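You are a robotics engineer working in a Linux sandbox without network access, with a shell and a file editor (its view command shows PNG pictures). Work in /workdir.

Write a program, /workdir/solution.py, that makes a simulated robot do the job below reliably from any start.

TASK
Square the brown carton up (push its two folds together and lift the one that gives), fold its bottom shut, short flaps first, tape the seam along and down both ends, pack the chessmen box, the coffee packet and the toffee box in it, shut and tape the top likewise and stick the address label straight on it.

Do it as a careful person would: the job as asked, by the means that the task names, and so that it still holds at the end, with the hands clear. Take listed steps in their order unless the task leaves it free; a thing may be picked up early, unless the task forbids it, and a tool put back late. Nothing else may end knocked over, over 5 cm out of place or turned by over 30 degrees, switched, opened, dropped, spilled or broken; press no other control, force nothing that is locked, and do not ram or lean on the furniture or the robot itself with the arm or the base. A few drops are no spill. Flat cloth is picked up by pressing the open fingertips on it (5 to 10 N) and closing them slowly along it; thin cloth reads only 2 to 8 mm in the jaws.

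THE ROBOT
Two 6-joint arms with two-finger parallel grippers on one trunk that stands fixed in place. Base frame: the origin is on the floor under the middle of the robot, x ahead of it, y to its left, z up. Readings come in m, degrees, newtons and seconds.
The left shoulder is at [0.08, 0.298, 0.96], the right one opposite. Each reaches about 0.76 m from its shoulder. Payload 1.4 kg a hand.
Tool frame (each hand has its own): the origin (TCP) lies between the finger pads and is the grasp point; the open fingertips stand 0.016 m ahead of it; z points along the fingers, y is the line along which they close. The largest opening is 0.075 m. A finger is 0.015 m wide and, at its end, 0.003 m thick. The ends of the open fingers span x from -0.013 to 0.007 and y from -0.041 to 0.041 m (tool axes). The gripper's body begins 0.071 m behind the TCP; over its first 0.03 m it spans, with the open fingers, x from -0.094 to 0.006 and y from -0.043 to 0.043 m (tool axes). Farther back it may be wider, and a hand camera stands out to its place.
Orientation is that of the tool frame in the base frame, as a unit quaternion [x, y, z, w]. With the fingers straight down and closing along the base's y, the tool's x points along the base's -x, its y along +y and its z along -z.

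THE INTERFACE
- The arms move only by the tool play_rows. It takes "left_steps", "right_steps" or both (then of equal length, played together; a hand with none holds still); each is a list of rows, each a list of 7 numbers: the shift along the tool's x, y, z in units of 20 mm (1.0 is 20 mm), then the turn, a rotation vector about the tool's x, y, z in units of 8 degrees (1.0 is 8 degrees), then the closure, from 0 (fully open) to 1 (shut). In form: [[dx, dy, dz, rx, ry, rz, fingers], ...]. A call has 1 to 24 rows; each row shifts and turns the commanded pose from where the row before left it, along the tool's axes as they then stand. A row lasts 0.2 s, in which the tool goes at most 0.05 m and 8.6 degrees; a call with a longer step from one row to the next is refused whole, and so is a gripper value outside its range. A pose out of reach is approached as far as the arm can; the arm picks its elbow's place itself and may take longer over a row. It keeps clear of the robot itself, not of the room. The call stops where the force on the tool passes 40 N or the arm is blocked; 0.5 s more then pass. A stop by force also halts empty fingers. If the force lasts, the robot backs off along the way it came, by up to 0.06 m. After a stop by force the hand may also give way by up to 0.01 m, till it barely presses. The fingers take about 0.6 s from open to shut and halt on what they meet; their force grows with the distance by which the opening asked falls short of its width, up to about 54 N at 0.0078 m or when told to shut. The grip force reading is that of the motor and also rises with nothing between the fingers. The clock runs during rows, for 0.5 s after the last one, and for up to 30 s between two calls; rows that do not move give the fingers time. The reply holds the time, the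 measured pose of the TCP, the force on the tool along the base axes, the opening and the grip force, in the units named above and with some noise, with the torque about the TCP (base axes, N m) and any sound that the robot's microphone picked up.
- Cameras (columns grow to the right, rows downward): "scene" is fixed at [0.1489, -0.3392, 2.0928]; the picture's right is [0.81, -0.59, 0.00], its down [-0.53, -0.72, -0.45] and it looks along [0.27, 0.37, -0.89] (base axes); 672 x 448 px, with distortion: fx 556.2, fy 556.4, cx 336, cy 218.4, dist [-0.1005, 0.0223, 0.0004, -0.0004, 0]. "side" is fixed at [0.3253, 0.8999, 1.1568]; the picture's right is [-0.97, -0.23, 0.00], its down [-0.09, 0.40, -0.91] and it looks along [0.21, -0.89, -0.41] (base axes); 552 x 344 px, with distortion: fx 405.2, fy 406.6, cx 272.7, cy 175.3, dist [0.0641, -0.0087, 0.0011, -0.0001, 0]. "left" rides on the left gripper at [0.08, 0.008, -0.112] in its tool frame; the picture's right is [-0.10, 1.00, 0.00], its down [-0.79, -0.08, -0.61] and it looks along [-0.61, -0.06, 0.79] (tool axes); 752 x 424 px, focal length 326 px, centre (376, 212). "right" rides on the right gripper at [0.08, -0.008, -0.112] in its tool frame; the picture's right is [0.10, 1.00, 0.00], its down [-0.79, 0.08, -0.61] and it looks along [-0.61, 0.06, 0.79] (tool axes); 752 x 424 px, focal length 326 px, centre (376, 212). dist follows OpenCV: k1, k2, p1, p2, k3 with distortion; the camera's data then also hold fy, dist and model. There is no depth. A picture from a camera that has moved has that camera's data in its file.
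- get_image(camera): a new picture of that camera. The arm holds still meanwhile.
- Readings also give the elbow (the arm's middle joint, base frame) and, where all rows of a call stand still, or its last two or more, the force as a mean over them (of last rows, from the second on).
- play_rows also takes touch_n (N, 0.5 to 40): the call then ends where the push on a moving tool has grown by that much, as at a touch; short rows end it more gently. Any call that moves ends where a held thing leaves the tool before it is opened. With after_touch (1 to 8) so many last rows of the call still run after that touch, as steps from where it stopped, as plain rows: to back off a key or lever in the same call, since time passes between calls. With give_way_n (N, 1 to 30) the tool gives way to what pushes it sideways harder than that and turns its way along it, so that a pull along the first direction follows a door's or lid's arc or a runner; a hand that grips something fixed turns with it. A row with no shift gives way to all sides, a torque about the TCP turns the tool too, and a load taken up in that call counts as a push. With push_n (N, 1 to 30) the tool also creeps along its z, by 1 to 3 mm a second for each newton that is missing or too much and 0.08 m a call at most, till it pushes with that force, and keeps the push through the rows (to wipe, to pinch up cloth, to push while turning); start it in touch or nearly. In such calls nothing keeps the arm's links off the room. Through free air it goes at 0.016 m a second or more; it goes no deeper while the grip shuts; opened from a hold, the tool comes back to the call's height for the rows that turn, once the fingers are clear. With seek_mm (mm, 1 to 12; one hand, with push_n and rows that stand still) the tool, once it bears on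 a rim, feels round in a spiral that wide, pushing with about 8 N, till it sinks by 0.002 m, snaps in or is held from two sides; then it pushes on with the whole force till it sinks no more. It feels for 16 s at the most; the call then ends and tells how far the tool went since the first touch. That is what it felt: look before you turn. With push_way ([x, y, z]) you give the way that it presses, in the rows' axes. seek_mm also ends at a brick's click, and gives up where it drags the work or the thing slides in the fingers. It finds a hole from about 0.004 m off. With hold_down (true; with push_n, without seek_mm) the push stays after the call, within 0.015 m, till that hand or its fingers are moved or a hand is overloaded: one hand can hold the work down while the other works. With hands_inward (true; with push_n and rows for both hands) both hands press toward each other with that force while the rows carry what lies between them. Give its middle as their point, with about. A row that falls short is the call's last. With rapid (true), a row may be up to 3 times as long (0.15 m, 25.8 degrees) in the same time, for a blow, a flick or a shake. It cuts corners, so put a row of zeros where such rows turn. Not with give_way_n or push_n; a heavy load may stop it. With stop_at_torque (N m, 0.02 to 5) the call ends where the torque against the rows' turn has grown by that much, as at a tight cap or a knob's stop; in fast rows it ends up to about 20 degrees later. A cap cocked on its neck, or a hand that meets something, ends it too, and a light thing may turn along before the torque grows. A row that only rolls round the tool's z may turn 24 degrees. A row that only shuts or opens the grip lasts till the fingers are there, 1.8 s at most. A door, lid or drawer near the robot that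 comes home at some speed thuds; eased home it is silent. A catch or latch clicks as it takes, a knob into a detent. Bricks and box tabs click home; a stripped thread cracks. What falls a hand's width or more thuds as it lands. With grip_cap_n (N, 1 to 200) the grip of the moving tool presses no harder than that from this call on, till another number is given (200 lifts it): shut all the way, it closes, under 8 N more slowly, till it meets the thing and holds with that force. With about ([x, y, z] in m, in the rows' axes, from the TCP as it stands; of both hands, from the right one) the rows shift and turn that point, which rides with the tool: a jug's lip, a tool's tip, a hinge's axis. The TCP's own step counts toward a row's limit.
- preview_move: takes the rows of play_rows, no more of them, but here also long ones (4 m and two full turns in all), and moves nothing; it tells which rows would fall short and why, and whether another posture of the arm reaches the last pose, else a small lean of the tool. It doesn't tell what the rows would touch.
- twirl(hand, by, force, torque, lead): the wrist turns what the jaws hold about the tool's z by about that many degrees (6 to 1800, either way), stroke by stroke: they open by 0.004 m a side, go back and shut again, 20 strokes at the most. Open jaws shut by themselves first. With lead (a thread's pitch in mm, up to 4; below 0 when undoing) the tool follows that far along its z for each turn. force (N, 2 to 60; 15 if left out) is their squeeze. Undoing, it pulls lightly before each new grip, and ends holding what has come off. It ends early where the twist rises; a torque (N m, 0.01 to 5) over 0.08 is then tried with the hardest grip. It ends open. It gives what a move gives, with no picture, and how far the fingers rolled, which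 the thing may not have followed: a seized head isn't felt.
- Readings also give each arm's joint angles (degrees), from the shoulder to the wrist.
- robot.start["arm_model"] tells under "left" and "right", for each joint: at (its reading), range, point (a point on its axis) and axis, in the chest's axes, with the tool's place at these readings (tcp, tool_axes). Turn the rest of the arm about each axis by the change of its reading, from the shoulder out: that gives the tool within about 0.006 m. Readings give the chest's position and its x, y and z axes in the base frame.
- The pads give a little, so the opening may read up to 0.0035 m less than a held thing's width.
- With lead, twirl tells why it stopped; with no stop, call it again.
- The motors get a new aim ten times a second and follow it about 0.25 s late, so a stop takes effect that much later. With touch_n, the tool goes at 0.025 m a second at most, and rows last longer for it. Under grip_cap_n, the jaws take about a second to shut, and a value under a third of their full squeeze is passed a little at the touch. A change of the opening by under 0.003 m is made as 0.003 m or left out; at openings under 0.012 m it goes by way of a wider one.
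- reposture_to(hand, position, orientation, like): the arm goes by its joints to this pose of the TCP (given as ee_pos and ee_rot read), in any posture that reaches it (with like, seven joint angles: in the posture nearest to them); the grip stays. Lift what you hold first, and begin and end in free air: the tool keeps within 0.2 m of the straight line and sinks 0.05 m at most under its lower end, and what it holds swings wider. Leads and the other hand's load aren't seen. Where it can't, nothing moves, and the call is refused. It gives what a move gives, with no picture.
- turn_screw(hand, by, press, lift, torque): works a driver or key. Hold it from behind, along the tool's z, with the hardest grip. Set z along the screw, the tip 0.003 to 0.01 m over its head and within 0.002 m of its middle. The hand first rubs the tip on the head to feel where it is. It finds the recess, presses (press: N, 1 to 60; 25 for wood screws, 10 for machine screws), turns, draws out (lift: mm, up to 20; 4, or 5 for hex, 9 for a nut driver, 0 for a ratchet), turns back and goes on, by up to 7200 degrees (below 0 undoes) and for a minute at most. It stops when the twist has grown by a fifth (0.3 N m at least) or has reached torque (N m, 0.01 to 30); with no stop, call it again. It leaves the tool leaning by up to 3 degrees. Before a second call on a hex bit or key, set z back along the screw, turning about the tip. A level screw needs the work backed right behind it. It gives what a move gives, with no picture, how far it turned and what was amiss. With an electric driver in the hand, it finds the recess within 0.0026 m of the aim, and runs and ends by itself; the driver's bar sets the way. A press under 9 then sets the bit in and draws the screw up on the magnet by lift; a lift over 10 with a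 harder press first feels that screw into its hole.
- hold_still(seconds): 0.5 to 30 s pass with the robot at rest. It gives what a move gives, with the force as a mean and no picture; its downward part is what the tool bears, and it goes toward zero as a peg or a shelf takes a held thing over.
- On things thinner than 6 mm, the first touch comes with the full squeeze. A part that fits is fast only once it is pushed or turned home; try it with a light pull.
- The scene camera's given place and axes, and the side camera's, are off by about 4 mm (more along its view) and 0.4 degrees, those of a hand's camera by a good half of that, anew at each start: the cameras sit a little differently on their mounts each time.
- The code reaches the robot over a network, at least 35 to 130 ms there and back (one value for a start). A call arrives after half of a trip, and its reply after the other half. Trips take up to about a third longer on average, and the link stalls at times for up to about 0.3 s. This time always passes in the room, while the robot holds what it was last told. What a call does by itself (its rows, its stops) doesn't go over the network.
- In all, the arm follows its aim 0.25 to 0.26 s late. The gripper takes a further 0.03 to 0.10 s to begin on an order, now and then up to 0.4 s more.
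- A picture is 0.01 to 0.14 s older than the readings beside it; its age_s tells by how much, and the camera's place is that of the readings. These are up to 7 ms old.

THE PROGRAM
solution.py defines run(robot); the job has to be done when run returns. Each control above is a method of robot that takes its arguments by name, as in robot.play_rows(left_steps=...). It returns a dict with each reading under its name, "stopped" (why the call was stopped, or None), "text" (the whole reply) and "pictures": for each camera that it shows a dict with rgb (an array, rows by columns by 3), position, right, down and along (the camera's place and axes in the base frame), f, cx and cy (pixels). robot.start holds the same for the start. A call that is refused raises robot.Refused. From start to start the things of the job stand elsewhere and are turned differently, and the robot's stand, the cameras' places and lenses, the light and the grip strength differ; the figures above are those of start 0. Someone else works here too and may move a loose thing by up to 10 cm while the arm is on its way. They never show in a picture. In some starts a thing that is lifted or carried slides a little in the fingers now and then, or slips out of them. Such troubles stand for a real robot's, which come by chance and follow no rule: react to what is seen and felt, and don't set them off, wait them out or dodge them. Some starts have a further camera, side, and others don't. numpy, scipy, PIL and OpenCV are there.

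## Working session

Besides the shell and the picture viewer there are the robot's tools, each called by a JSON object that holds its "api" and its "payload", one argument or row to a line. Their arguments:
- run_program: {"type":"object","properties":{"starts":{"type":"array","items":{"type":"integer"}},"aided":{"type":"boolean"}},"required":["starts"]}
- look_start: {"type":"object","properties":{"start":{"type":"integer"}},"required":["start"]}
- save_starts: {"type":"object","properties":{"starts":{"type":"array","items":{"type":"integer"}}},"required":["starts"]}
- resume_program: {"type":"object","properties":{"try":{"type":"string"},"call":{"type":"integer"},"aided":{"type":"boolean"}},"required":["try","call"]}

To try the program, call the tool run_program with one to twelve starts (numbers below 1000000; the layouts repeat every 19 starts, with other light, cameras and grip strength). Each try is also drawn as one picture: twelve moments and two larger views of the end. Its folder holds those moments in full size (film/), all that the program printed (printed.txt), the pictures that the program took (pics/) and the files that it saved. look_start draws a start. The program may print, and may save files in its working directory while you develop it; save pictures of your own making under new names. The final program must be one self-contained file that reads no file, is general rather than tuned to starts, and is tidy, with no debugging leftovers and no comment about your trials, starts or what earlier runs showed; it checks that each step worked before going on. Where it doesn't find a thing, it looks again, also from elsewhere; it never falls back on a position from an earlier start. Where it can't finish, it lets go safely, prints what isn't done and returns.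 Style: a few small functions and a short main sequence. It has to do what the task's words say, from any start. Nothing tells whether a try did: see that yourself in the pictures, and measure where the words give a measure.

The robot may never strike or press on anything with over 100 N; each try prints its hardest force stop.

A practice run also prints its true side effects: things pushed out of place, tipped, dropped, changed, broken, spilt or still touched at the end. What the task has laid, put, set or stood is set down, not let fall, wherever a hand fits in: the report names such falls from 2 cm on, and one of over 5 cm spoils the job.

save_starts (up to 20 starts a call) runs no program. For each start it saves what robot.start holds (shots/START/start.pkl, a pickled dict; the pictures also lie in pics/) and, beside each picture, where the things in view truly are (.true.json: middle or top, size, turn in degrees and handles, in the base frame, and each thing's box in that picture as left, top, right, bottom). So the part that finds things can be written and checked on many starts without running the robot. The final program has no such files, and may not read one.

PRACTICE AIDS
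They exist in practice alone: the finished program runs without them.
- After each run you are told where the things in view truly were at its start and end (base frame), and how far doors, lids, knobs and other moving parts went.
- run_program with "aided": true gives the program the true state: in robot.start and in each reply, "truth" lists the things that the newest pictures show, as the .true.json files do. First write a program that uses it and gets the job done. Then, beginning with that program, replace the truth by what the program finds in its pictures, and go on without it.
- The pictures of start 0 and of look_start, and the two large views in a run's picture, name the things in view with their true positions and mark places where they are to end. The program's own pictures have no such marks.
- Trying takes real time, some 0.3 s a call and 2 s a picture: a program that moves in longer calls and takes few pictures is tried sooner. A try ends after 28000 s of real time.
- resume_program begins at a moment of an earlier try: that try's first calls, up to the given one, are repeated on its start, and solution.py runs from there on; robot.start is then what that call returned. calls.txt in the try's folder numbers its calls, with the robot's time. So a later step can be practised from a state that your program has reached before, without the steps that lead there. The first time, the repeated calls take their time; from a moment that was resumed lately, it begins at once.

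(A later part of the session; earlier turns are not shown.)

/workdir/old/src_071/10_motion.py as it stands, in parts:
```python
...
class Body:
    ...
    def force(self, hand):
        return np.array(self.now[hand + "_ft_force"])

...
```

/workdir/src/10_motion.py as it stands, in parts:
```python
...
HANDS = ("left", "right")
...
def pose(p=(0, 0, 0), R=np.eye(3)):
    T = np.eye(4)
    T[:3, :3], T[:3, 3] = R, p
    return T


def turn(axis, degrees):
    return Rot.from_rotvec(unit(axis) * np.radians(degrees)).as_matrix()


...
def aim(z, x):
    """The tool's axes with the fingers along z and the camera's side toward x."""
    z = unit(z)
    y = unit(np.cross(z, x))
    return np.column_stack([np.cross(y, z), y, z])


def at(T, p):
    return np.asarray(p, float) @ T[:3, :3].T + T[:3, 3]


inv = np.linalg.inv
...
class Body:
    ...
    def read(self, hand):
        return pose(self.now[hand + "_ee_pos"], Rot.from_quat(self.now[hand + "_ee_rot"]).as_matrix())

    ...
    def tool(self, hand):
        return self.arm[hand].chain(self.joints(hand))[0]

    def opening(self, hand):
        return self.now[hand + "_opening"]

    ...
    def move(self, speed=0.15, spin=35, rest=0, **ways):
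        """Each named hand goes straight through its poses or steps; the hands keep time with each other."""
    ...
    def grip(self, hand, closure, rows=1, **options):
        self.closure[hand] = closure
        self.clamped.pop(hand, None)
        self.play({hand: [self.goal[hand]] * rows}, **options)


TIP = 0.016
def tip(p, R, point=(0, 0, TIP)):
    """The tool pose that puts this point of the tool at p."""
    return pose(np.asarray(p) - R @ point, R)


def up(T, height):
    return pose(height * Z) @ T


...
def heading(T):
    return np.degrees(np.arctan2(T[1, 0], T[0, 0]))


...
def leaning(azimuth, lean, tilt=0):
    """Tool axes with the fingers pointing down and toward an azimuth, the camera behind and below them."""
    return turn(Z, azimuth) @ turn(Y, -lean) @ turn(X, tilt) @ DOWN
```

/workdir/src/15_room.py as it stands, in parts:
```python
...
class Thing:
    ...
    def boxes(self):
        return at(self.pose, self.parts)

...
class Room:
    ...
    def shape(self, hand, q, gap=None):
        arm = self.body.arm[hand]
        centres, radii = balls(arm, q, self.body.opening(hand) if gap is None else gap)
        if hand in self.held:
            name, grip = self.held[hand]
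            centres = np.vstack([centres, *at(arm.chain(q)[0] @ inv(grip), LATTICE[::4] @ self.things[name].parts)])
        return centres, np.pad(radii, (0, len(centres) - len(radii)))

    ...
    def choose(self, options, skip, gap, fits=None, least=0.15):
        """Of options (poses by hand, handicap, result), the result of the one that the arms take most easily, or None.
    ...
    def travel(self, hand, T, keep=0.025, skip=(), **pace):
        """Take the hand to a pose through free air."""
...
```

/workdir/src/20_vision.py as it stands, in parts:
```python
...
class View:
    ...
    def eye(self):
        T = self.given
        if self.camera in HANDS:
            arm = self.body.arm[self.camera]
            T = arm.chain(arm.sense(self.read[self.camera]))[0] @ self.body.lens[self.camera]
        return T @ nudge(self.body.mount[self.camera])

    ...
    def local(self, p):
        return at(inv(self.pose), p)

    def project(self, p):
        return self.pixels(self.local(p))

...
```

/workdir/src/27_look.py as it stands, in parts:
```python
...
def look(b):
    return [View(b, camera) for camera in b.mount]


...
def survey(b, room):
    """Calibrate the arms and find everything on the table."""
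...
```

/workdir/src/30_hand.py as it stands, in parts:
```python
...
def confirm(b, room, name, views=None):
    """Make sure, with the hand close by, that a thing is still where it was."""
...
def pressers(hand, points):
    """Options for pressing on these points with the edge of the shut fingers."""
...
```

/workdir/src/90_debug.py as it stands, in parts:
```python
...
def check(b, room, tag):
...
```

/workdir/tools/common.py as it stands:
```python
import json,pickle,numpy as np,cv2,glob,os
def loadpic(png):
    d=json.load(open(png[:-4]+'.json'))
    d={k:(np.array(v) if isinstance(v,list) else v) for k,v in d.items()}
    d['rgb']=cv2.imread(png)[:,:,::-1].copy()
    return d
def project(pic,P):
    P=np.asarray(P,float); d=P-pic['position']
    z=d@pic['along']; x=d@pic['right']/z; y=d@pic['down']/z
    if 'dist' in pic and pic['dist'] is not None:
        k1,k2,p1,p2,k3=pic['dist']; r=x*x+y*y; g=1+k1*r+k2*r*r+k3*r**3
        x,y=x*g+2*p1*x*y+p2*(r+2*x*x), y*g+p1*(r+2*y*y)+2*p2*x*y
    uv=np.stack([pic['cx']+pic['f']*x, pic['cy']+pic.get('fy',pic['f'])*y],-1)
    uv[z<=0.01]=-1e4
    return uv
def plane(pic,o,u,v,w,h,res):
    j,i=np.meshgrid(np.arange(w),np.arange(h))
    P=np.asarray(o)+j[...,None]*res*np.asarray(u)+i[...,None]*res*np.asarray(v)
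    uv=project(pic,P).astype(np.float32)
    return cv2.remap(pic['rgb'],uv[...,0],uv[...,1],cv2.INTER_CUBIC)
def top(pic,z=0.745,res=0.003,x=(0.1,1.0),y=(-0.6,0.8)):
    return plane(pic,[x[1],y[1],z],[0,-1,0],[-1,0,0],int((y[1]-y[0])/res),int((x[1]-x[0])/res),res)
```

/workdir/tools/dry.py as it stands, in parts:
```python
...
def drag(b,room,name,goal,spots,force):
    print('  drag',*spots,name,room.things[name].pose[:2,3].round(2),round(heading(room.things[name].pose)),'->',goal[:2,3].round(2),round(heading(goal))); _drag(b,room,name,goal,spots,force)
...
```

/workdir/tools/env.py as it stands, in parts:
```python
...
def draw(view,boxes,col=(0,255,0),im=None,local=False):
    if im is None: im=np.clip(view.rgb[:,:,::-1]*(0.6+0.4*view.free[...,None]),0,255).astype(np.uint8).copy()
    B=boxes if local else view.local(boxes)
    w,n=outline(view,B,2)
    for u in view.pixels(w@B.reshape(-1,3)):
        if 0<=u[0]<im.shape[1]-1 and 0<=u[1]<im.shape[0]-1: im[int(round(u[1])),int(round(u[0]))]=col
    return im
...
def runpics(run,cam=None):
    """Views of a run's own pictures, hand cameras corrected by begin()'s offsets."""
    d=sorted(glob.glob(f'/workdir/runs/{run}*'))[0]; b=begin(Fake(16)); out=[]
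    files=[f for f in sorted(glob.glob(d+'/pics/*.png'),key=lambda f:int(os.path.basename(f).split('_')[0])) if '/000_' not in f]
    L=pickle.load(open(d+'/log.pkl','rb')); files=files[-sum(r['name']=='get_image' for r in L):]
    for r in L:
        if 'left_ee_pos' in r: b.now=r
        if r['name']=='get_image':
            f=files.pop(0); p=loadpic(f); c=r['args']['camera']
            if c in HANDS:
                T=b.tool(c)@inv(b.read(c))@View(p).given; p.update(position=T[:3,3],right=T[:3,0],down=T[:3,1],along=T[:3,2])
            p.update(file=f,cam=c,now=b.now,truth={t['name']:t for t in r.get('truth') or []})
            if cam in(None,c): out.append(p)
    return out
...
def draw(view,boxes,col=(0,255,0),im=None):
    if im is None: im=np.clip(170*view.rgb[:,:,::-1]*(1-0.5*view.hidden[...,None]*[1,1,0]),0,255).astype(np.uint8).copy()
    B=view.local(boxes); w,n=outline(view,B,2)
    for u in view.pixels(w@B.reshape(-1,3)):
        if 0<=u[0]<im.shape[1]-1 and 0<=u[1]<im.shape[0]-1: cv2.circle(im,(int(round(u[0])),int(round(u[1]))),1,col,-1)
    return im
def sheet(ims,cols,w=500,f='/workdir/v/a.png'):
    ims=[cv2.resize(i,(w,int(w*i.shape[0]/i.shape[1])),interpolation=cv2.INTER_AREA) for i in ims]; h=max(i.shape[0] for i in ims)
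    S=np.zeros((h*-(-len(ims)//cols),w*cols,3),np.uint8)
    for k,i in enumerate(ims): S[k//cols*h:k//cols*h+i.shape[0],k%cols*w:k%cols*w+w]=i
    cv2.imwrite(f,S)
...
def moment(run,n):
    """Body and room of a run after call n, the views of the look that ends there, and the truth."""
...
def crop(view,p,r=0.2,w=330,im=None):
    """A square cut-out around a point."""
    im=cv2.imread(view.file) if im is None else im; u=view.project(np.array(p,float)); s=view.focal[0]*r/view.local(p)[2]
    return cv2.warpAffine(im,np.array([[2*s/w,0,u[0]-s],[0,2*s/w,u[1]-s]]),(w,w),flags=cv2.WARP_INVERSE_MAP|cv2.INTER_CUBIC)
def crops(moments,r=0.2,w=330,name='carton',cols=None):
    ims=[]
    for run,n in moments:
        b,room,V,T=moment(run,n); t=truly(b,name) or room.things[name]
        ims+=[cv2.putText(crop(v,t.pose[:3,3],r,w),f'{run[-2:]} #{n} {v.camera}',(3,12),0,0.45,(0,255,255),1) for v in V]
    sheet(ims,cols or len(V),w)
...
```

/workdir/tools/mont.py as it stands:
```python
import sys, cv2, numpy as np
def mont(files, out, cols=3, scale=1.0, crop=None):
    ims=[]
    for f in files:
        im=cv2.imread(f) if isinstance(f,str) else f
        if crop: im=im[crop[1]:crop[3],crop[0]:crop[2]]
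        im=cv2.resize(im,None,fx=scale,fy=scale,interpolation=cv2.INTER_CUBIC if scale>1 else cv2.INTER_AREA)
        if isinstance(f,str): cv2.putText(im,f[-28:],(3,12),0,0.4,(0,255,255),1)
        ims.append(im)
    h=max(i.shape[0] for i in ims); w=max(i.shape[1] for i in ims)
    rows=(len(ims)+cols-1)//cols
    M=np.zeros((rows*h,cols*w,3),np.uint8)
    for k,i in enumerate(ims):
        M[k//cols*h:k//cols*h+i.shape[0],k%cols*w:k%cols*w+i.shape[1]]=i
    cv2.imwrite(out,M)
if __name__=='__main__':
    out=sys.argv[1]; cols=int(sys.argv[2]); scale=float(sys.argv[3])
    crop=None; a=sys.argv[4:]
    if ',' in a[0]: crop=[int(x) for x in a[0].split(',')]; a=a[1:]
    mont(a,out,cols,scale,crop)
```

```bash
cd /workdir && for d in runs/081*; do echo "## $d"; grep -E "^label|under|pinched|hangs|label off| laid| out #" $d/printed.txt | sed 's/  */ /g; s/\[0\.[^|]*|/|/; s/| r .*//' | head -14 | cut -c1-110; done
```

```text
## runs/081_start57
label -115 57 60
 under #578 | l [-2 2 2] 0d F=[-3 3 1] o=22.0 
 pinched #579 | l [-6 9 0] 2d F=[-1 5 3] o=0.0 
 hangs [ 3. 0.1 0.1 -0.5 0.2 1.9 0. ]
label -105 57 60
 under #607 | l [-3 3 1] 0d F=[-6 4 1] o=21.5 
 pinched #608 | l [-8 11 -1] 2d F=[-2 6 1] o=0.0 
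 hangs [0. 0. 0. 0. 0. 0. 0.]
label -115 57 60
 under #636 | l [-2 2 1] 0d F=[-2 1 0] o=21.9 
 pinched #637 | l [-6 8 0] 1d F=[-3 6 2] o=0.0 
 hangs [0. 0. 0. 0. 0. 0. 0.]
label -115 57 60
 under #665 | l [-2 2 1] 0d F=[ 3 -2 0] o=21.9 
## runs/081_start58
label -110 42 60
 under #613 | l [0 3 3] 0d F=[-3 5 1] o=22.0 
 pinched #614 | l [0 0 6] 1d F=[ 1 -2 2] o=0.0 
 hangs [-1.3 -3.6 0.2 5.2 -3.3 1.4 -3.6]
 laid #624 | l [0 4 1] 1d F=[0 0 3] o=0.0 
 out #627 | l [-1 3 0] 0d F=[ 0 -1 -2] o=19.0 
 label off [0.007 1.167]
## runs/081_start61
label -110 50 50
 under #639 | l [-1 2 -1] 0d F=[-1 3 1] o=21.4 
 pinched #640 | l [-4 -2 6] 2d F=[0 2 5] o=0.0 
 hangs [-0.7 -1. 0.2 5.4 -0.1 -0.5 0.9]
 laid #650 | l [-1 0 -1] 0d F=[0 0 2] o=0.0 
 out #653 | l [ 0 2 -1] 1d F=[ 4 -2 -2] o=19.0 
 label off [0.004 2.339]
## runs/081_start62
label -105 42 50
 under #660 | l [-1 1 2] 1d F=[-2 2 2] o=21.9 
 pinched #661 | l [-3 -1 5] 2d F=[0 1 4] o=0.0 
 hangs [ 3.2 -0.1 0.1 5.9 -2.9 2. -4.4]
 laid #671 | l [-2 1 0] 0d F=[-1 0 2] o=0.0 
 out #674 | l [-3 1 -1] 0d F=[ 0 -2 -1] o=18.9 
 label off [0.007 0.716]
## runs/081_start64
label -110 42 60
 under #628 | l [-3 7 0] 1d F=[-1 13 8] o=21.8 
 pinched #629 | l [-6 7 1] 2d F=[-1 10 8] o=0.0 
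 hangs [-1.2 -0. -0.1 0.3 -0.1 -0.8 0. ]
label -110 42 60
 under #657 | l [-2 8 1] 2d F=[ 0 16 13] o=22.0 
 pinched #658 | l [-8 8 2] 3d F=[1 0 2] o=0.0 
 hangs [0. 0. 0. 0. 0. 0. 0.]
label -110 42 60
 under #690 | l [-3 1 2] 1d F=[-2 5 5] o=21.4 
 pinched #691 | l [-4 -2 6] 2d F=[-1 3 3] o=0.0 
 hangs [ 1.5 -0.6 0.2 5.5 -2.9 5.1 -3.3]
 laid #701 | l [ 1 0 -2] 0d F=[-1 -1 -1] o=0.2 
 out #704 | l [ 0 1 -1] 0d F=[1 0 1] o=19.1 
## runs/081_start66
label -115 42 60
 under #733 | l [-2 3 2] 0d F=[-1 3 1] o=21.3 
 pinched #734 | l [-3 4 9] 2d F=[5 3 7] o=0.0 
 hangs [-0.4 -6. 0.7 3.2 4.3 7.5 5. ]
 laid #744 | l [-1 2 2] 0d F=[ 0 -1 2] o=0.0 
 out #747 | l [-1 1 2] 0d F=[ 1 0 -4] o=18.9 
 label off [0.002 5.904]
## runs/081_start67
label -115 57 50
 under #615 | l [-1 -1 1] 0d F=[-2 1 1] o=21.5 
 pinched #616 | l [-2 5 1] 1d F=[3 5 4] o=0.0 
 hangs [0. 0. 0. 0. 0. 0. 0.]
label -115 57 50
 under #644 | l [-2 1 0] 0d F=[-4 2 1] o=21.8 
 pinched #645 | l [-4 6 0] 1d F=[-1 4 4] o=0.0 
 hangs [0. 0. 0. 0. 0. 0. 0.]
label -115 57 50
 under #673 | l [-2 1 2] 0d F=[0 1 2] o=21.8 
 pinched #674 | l [-4 6 0] 1d F=[1 3 2] o=0.0 
 hangs [0. 0. 0. 0. 0. 0. 0.]
label -115 57 50
 under #702 | l [-3 1 2] 0d F=[-2 0 1] o=22.1 
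## runs/081_start68
## runs/081_start70
label -105 50 50
 under #678 | l [1 3 0] 0d F=[0 2 2] o=21.9 
 pinched #679 | l [-4 -2 12] 4d F=[ 2 12 15] o=0.3 
 hangs [-1.7 -1.9 0.1 5.7 -3.2 3.9 -3.5]
 laid #689 | l [1 2 0] 0d F=[ 0 -1 3] o=0.0 
 out #692 | l [ 1 3 -1] 0d F=[ 0 -1 -2] o=18.9 
 label off [0.002 1.68 ]
## runs/081_start71
## runs/081_start72
label -95 42 70
 under #804 | l [1 3 1] 0d F=[-5 6 1] o=22.0 
 pinched #805 | l [0 0 6] 1d F=[-2 4 2] o=0.0 
 hangs [-0.6 -4.1 0.8 4.3 2.7 0.3 4.7]
 laid #815 | l [0 1 1] 0d F=[-3 1 3] o=0.0 
 out #818 | l [0 1 1] 0d F=[ 2 -1 0] o=19.0 
 label off [0.002 1.448]
## runs/081_start75
label -115 50 60
 under #608 | l [ 0 0 -1] 0d F=[-3 3 1] o=21.9 
 pinched #609 | l [-3 -2 2] 1d F=[-3 3 3] o=0.0 
 hangs [ 7. -0.4 0.1 3.9 2.3 7.8 2.5]
 laid #619 | l [-1 -2 -1] 1d F=[0 0 2] o=0.0 
 out #622 | l [ 0 -1 -1] 0d F=[ 0 -1 -1] o=18.9 
 label off [0.003 3.798]
```

```bash
cd /workdir && cat > /tmp/a.py <<'EOF'
exec(open('/workdir/tools/env.py').read())
ims=[]
for run,n in (('081_start57',577),('081_start67',614),('081_start64',627),('081_start58',612)):
    b,room,V,T=moment(run,n)
    print(run,[v.camera for v in V], {k:(np.round(t['centre'],4),t['size'],t['yaw']) for k,t in T.items() if 'label' in k})
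    print(room.things['label'].pose[:3,3], heading(room.things['label'].pose))
    for v in V:
        if v.camera=='left':
            ims.append(draw(v,np.concatenate([room.things['label'].boxes(),room.things['feeder'].boxes()]),im=cv2.imread(v.file)))
sheet(ims,2,700)
EOF
python3 /tmp/a.py
```

```text
081_start57 ['scene', 'right', 'left', 'side'] {'address label': (array([ 0.438, -0.089,  0.815]), [0.076, 0.114, 0.0], -84.0), 'label feeder': (array([ 0.464, -0.086,  0.777]), [0.12, 0.118, 0.075], -84.0)}
[ 0.4358 -0.0907  0.815 ] 6.521606769611986
081_start67 ['scene', 'right', 'left', 'side'] {'address label': (array([ 0.446, -0.039,  0.815]), [0.076, 0.114, 0.0], -87.0), 'label feeder': (array([ 0.471, -0.037,  0.777]), [0.12, 0.118, 0.075], -87.0)}
[ 0.4367 -0.0368  0.815 ] 3.195877995771367
081_start64 ['scene', 'right', 'left', 'side'] {'address label': (array([ 0.257, -0.204,  0.815]), [0.076, 0.114, 0.0], -85.0), 'label feeder': (array([ 0.283, -0.202,  0.777]), [0.12, 0.118, 0.075], -85.0)}
[ 0.2563 -0.2021  0.815 ] 4.841043104003488
081_start58 ['scene', 'right', 'left', 'side'] {'address label': (array([ 0.371, -0.307,  0.815]), [0.076, 0.114, 0.0], -82.0), 'label feeder': (array([ 0.397, -0.304,  0.777]), [0.12, 0.118, 0.075], -82.0)}
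[ 0.3678 -0.3026  0.815 ] 7.84315900903833
```

View /workdir/v/a.png

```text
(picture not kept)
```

```bash
cd /workdir && cat > /tmp/a.py <<'EOF'
exec(open('/workdir/tools/env.py').read())
ims=[]
for run in ('081_start57','081_start64','081_start72'):
    d=glob.glob(f'/workdir/runs/{run}')[0]
    L=pickle.load(open(d+'/log.pkl','rb'))
    ends=[r['n'] for r,s in zip(L,L[1:]) if r['name']=='get_image' and s['name']!='get_image']
    best=[]
    for n in ends[:14]+ends[-8:]:
        b,room,V,T=moment(run,n)
        if 'label feeder' not in T: continue
        p=np.array(T['label feeder']['centre'])+[-0.02,0,0.015]
        for v in V:
            l=v.local(p); u=v.project(p)
            if l[2]>0.1 and 60<u[0]<v.rgb.shape[1]-60 and 50<u[1]<v.rgb.shape[0]-50 and not v.hidden[int(u[1]),int(u[0])]: best.append((l[2]/v.focal[0],n,v,p))
    best.sort(key=lambda t:t[0])
    for _,n,v,p in best[:4]: ims.append(cv2.putText(crop(v,p,0.12,340),f'{run[-2:]} #{n} {v.camera}',(3,12),0,0.45,(0,255,255),1))
sheet(ims,4,340)
EOF
python3 /tmp/a.py
```

```text
(no output)
```

View /workdir/v/a.png

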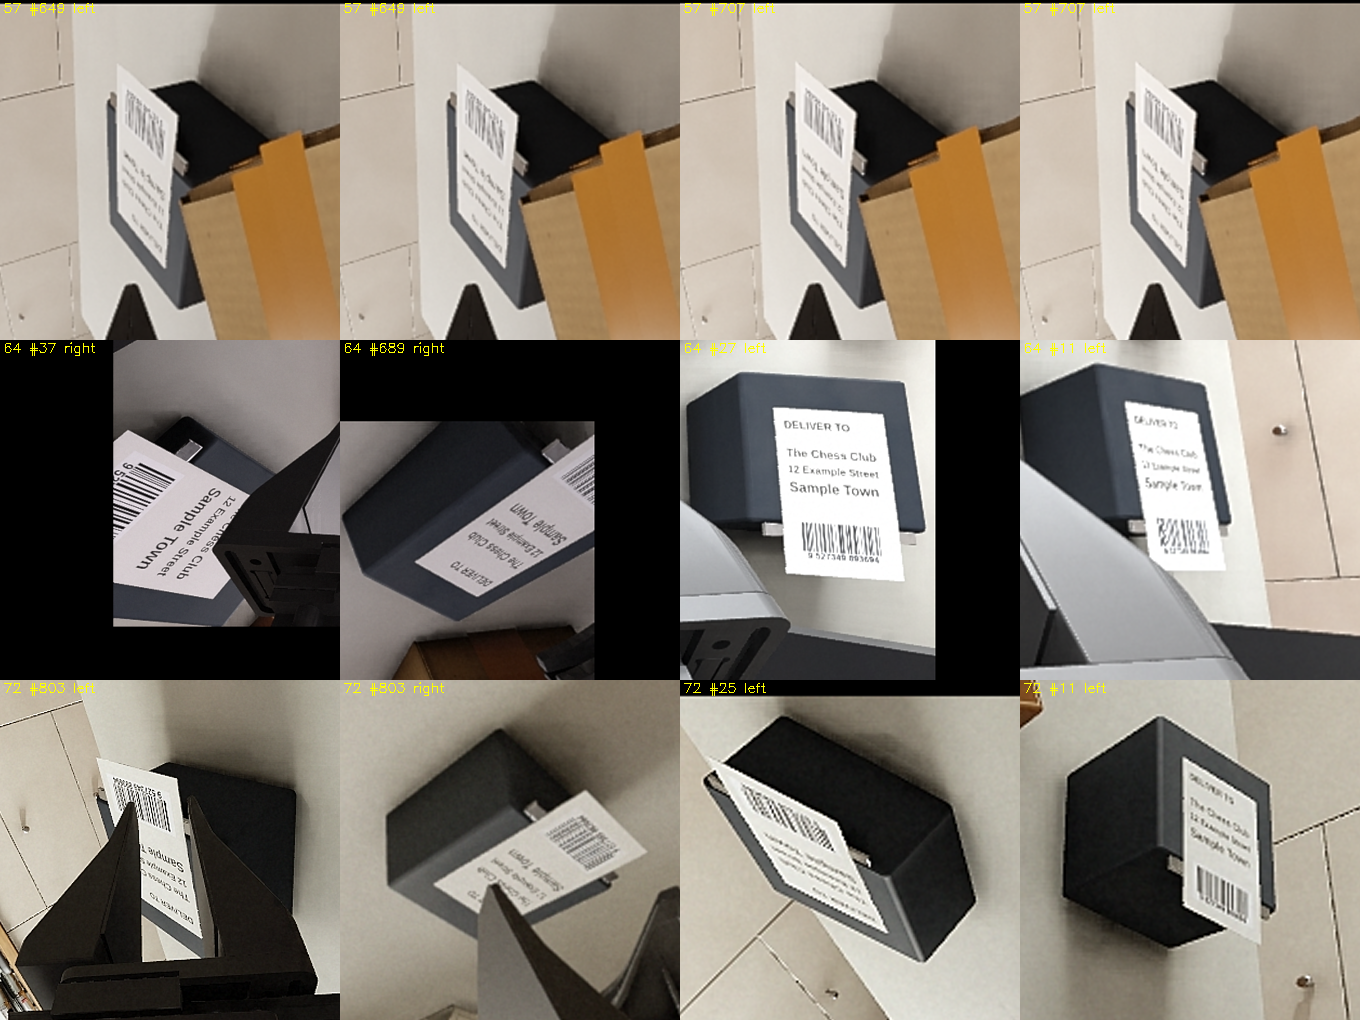

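```bash
cd /workdir && cat src/27_look.py; grep -n "def \|^class " src/20_vision.py; cat tools/mk.sh
```

```text
def viewpoint(target, azimuth, slant, distance, roll=0):
    """The tool's pose from which its camera sees the target beyond the fingertips."""
    return back(pose(target, leaning(azimuth, slant) @ turn(Z, roll)), distance) @ inv(pose((0.08, 0, -0.112), aim((-0.36, 0, 0.93), X)))


REST = {"left": viewpoint((0.44, 0.15, 0.8), -60, 52, 0.46, 15), "right": viewpoint((0.44, 0.15, 0.8), 72, 58, 0.6, -20)}


def rest(b, room, *hands):
    for hand in hands:
        if not np.allclose(b.goal[hand].T, REST[hand], atol=1e-4):
            room.travel(hand, REST[hand], rest=1)
        if b.closure[hand]:
            b.grip(hand, 0, 2)


def look(b):
    return [View(b, camera) for camera in b.mount]


def look_around(b, room, hand, target, count):
    """Pictures of a place by one hand, from postures that differ as much as they can."""
    arm, clearance, rng = b.arm[hand], room.gauge(hand, gap=0.075), np.random.default_rng(1)
    postures, views = [], []
    for azimuth, slant, roll, distance in rng.uniform((-180, 5, -180, 0.3), (180, 50, 180, 0.45), (1500, 4)):
        q, margin = arm.solve(viewpoint(target, azimuth, slant, distance, roll))
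        if margin > 10 and abs(q[4] - 90) < 60 and clearance(q) > 0.05:
            postures.append(q)
    visited = [np.mean(postures, axis=0)] if postures else []
    for _ in postures[:count]:
        visited.append(max(postures, key=lambda q: np.linalg.norm((q - visited) / np.std(postures, axis=0).clip(1), axis=1).min()))
        room.travel(hand, arm.chain(visited[-1])[0], keep=0.04, rest=1)
        views.append(View(b, hand))
    return views


def calibrate(b, views, *things):
    """Find the joints' offsets and the arms' and cameras' true seats from pictures of flat things, and with them those things."""
    cameras = list(b.mount)
    seats = [[0.002, 0.002, 0.003] + [0.25] * 3 if c in HANDS else [0.004, 0.004, 0.008] + [0.4] * 3 for c in cameras]
    spread = np.ravel([[0.6, 0.5, 0.5, 2.5, 2.5, 2.5], [0.01, 0.004, 0.004, 0.35, 0.35, 0.01]] * 2 + seats + [thing.spread()[:6] for thing in things])

    def placed(x):
        return [thing.moved(thing.pose @ nudge(d)) for thing, d in zip(things, x.reshape(-1, 6)[-len(things):])]

    def model(x):
        x = x.reshape(-1, 6)
        b.arm["left"].adjust(*x[:2])
        b.arm["right"].adjust(*x[2:4])
        b.mount = dict(zip(cameras, x[4:]))
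        return [at(eye, boxes) for boxes, eye in product([thing.boxes() for thing in placed(x)], [inv(view.eye()) for view in views])]

    x, met = fit(views * len(things), [v.score(thing.colour) for thing in things for v in views], model, spread, (0.05, 0.04, 0.025, 0.015, 0.008, 0.005, 0.003, 0.003))
    for view in views:
        view.place()
    b.goal = {h: Step(b.tool(h)) for h in HANDS}
    print("calibrated", round(met, 2), *np.round(x.reshape(-1, 6)[:4] * ([[1] * 6, [1e3] * 3 + [1] * 3] * 2), 1))  # dbg
    require(met > 0.6, "the pictures don't agree")
    return placed(x)


def find_table(views):
    places = cells((0, 0.7), (-0.8, 1), TABLE)
    grey = np.ma.masked_invalid(fuse(views, [v.score("grey") for v in views], places))
    near = (grey[4:] - grey[:-4])[:90, 80:290].mean(1).argmax() + 2
    rise = (grey[:, 4:] - grey[:, :-4])[near + 5:].mean(0)
    right, left = places[0, [rise[:95].argmax() + 2, rise[280:].argmin() + 282], 1]
    return Thing(np.eye(4), block((places[near, 0, 0], 1), (right, left), (0.5, TABLE)))


def cloud(views):
    """Points of printed detail that two hand cameras' pictures agree on."""
    marks, points = [], []
    for view in views:
        mask = view.cover([block((0.5, 1), (-0.2, 0.55), (TABLE, 1.02))]) & ~view.hidden
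        keys, looks = cv2.SIFT_create(700, contrastThreshold=0.02).detectAndCompute(np.uint8(np.clip(170 * view.rgb.mean(2), 0, 255)), np.uint8(mask))
        if view.camera in HANDS and len(keys) > 1:
            marks.append((view.pose[:3, 3], np.c_[(cv2.KeyPoint_convert(keys) - view.centre) / view.focal, np.ones(len(keys))] @ view.pose[:3, :3].T, looks))
    for (p, rays_p, looks_p), (q, rays_q, looks_q) in combinations(marks, 2):
        for first, second in cv2.BFMatcher().knnMatch(looks_p, looks_q, 2):
            if first.distance < 0.8 * second.distance:
                u, v = unit(rays_p[first.queryIdx]), unit(rays_q[first.trainIdx])
                s, t = np.linalg.lstsq(np.c_[u, -v], q - p, rcond=None)[0]
                if u @ v < 0.98 and np.linalg.norm(p + s * u - q - t * v) < 0.003:
                    points.append(p + s * u)
    return np.reshape(points, (-1, 3))


def find_leaflet(views):
    points = cloud(views)
    points = points[distances(points, np.array([block((0.5, 1.1), (-0.25, 0.6), (TABLE + 0.05, 1.02))]))[:, 0] < 0]
    require(len(points) > 10, "the leaflet isn't found")
    planes = [(np.abs((points - p) @ turn(Z, yaw) @ turn(Y, 28) @ X) < 0.005, yaw) for p in points[::1 + len(points) // 100] for yaw in range(-25, 26)]
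    on, yaw = max(planes, key=lambda plane: plane[0].sum())
    x, y, z = (points[on] @ turn(Z, yaw)).T
    right, left = np.sort(y)[[1, -2]]
    foot = turn(Z, yaw) @ (np.median(x - (z - TABLE) * np.tan(np.radians(28))), (right + left) / 2, TABLE)
    half = max(0.215, 0.39 - (left - right) / 2)
    return Thing(pose(foot, turn(Z, yaw)), block((0, 0.03), (-half, half), (0, 0.3)) @ turn(Y, -28))


def refine(views, scores, thing, spread):
    """The share of a thing's outline that is met once it is fitted to the pictures, and the fitted thing."""
    def model(x):
        boxes = thing.varied(x).boxes()[:thing.coloured]
        return [view.local(boxes) for view in views]

    x, met = fit(views, scores, model, spread, (0.02, 0.012, 0.006, 0.004))
    return met, thing.varied(x)


def locate(room, name, views, guesses, roam=0.14):
    """Bring a thing's pose up to date if these pictures show it within so far of one of the guesses, the likeliest first."""
    def rated(guess, rank):
        met, thing = refine(views, scores, guess, guess.spread())
        free = distances(np.array([[*thing.pose[:2, 3], TABLE + 0.004]]), solids).min() > 0
        return free * met - 0.03 * min(rank, 2) - 0.1 * (min(effort(thing.pose, g.pose) for g in guesses) > 0.1), thing

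    others = [thing for other, thing in room.things.items() if other not in (name, "table", "leaflet", *room.lost) and (name, other) != ("label", "feeder")]
    middle, colour = guesses[0].pose[:3, 3], guesses[0].colour
    scores = [v.score(colour, [box for t in others if v.local(t.pose[:3, 3])[2] < v.local(middle)[2] or {t.colour, colour} == {"brown", "wood"} for box in t.boxes()]) for v in views]
    low, high = room.things["table"].parts[0, [0, 7], :2]
    area = np.c_[np.maximum(middle[:2] - roam, low + 0.04), np.minimum(middle[:2] + roam, high - 0.04)]
    taken = solids = np.concatenate([thing.solid() for thing in (*others, room.things["leaflet"])])
    yaws = range(-90, 90, 9) if name in GOODS else range(-180, 180, 8) if name in room.lost - {"label"} else range(-54, 55, 6)
    found = [rated(guess, rank) for rank, guess in enumerate(guesses)]
    for rank, guess in [*enumerate(guesses)] * 2:
        if max(met for met, _ in found) < 0.7:
            guess = search(views, scores, guess, area, yaws, taken)
            found.append(rated(guess, rank))
            taken = np.r_[taken, [guess.pose[:3, 3] + (CUBE - 0.5) * (0.03, 0.03, 0.3)]] if rank == len(guesses) - 1 else taken
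    met, thing = max(found, key=lambda f: f[0])
    report(room, name, thing, met, len(found))  # dbg
    if met > 0.48:
        room.things[name] = room.seen[name] = thing
        room.lost.discard(name)
        if name == "label":
            room.things["feeder"] = Thing(thing.pose, FEEDER)
    return met > 0.48


def find(b, room, name, *guesses):
    """Look for a thing where it was or may be now; failing that, look for it everywhere, also from elsewhere with the free hands."""
    guesses, views = list(guesses) or [room.things[name]], look(b)
    if not locate(room, name, views, guesses):
        room.lost.add(name)
        if not locate(room, name, views, guesses, roam=1):
            for hand in HANDS:
                if b.closure[hand] < 1 and not b.goal[hand].wrench.any():
                    views += look_around(b, room, hand, guesses[0].pose[:3, 3], 2)
                    rest(b, room, hand)
            require(locate(room, name, views + look(b), guesses, roam=1), f"the {name} isn't found")
    return room.things[name]


def postures(room):
    """How the carton may be by now: as intended, as last seen, or with its walls or long flaps sprung back."""
    c, seen = room.things["carton"], room.seen["carton"]
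    sprung = [Carton(c.pose, c.angle, c.under, c.over * (0.55, 1, 0.55, 1))] * bool(c.over[2] > 70 and not room.sealed)
    return [c] + [seen] * (seen is not c) + sprung + [c.varied(change * np.eye(11)[6]) for change in (-25, -50, -70) if seen.angle < 78 and c.angle + change > 0]


def survey(b, room):
    """Calibrate the arms and find everything on the table."""
    room.things = {"unseen": Thing(np.eye(4), [block((0.1, 1), (-0.7, 0.9), (0.5, 0.82)), block((0.57, 1), (-0.2, 0.55), (0.5, 1.02))])}
    rest(b, room, *sorted(HANDS, key=lambda h: -b.tool(h)[2, 3]))
    views = look(b)
    carton = search(views, [v.score("brown") for v in views], MODELS["carton"], ((0.15, 0.75), (-0.4, 0.6)), range(-60, 61, 6))
    for hand, side in zip(HANDS, (0.5, -0.22)):
        for target, count in ((carton.pose[:3, 3], 7), ((0.38, side, TABLE), 2)):
            views += look_around(b, room, hand, target, count) + [View(b, "scene")]
        rest(b, room, hand)
    room.seen["carton"], = calibrate(b, views, carton)
    room.things = dict(room.seen, table=find_table(views), leaflet=find_leaflet(views))
    for name in ("gun", "label", *GOODS):
        guess = MODELS[name].moved(pose(carton.pose[:3, 3] * (1, 1, 0)) @ MODELS[name].pose)
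        if not locate(room, name, views, [guess], roam=1):
            find(b, room, name, guess)
    for hand in HANDS:
        views += look_around(b, room, hand, room.things["label"].pose[:3, 3], 3)
        rest(b, room, hand)
    room.things["carton"], room.things["label"] = calibrate(b, views, room.things["carton"], room.things["label"])
3:def ramp(value, low, high):
7:def sample(image, uv):
12:class View:
15:    def __init__(self, body, camera):
31:    def eye(self):
38:    def place(self):
42:    def pixels(self, p):
50:    def local(self, p):
53:    def project(self, p):
56:    def cover(self, shapes):
66:    def score(self, colour, cover=()):
76:def outline(view, boxes, spacing=4):
101:def match(view, score, boxes, reach):
120:def fit(views, scores, model, spread, reaches):
128:        def misses(x):
144:def cells(x, y, z):
148:def fuse(views, scores, points):
156:def search(views, scores, thing, area, yaws, taken=TRUNK):
#!/bin/bash
cd /workdir; cat src/*.py "$@" > solution.py; python3 -m py_compile solution.py
```

```bash
cd /workdir && cat > exp/l1.py <<'EOF'

NIP = np.array([-0.012, 0.038, 0])
HINGE = NIP * (1, -1, 1)


def tipped(T, roll):
    return T @ tip(HINGE, turn(X, roll), HINGE)


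def pinch(T, azimuth, roll=0, depth=0.018, gap=0.0):
    return T @ tip(NIP, turn(X, roll) @ turn(Z, azimuth) @ aim(X, -Y), (-0.004, gap / 2, TIP - depth))


def say(b, room, tag):
    look(b)
    T = {t["name"]: t for t in b.robot.truth}
    t = T.get("address label")
    print(tag, b.robot.n, t and (t["centre"], t["yaw"], t.get("tilt"), t["size"]), b.force("left").round(), b.opening("left"), T.get("label feeder", {}).get("centre"))


def test(b, room):
    survey(b, room)
    say(b, room, "start")
    feeder, label = room.things["feeder"], room.things["label"]
    roll = 50 if label.pose[1, 3] > -0.15 else 30
    goal = label.pose @ pose((0.02, 0.048, 0))
    spot = (0.014, -0.015, 0)
    hands = [h for h in HANDS[::-1] if room.choose(pressers(h, [at(T, spot) for T in (label.pose, goal)]), ("fingers", "label"), 0)]
    print(hands, roll)
    drag(b, room, "label", goal, {hands[0]: spot}, 4)
    room.things["feeder"] = feeder
    say(b, room, "dragged")
    print("wanted", goal[:3, 3], heading(goal) - 90)
    azimuth = -110
    b.closure["left"] = 0.53
    room.travel("right", pose((0.36, -0.46, 0.98), leaning(30, 20)))
    room.travel("left", pinch(room.things["label"].pose, azimuth, roll, -0.02, 0.02), keep=0.015, rest=2)
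    T = confirm(b, room, "label").pose
    b.move(left=[pinch(T, azimuth, roll, d, 0.025) for d in (-0.015, 0.018)], speed=0.04, rest=1)
    check(b, room, "under")
    say(b, room, "under")
    b.move(left=[pinch(tipped(T, a), azimuth, roll - a, gap=0.035) for a in np.linspace(0, roll - 13, 4)], speed=0.04, rest=1)
    say(b, room, "tipped")
    b.grip("left", 1, 3)
    check(b, room, "pinched")
    say(b, room, "pinched")
    b.move(left=up(b.goal["left"].T, 0.05), speed=0.06)
    say(b, room, "lifted")
    P = b.tool("left") @ inv(pinch(np.eye(4), azimuth))
    print("expected", P[:3, 3], heading(P) - 90)
EOF
tools/mk.sh exp/l1.py
```

```text
(no output)
```

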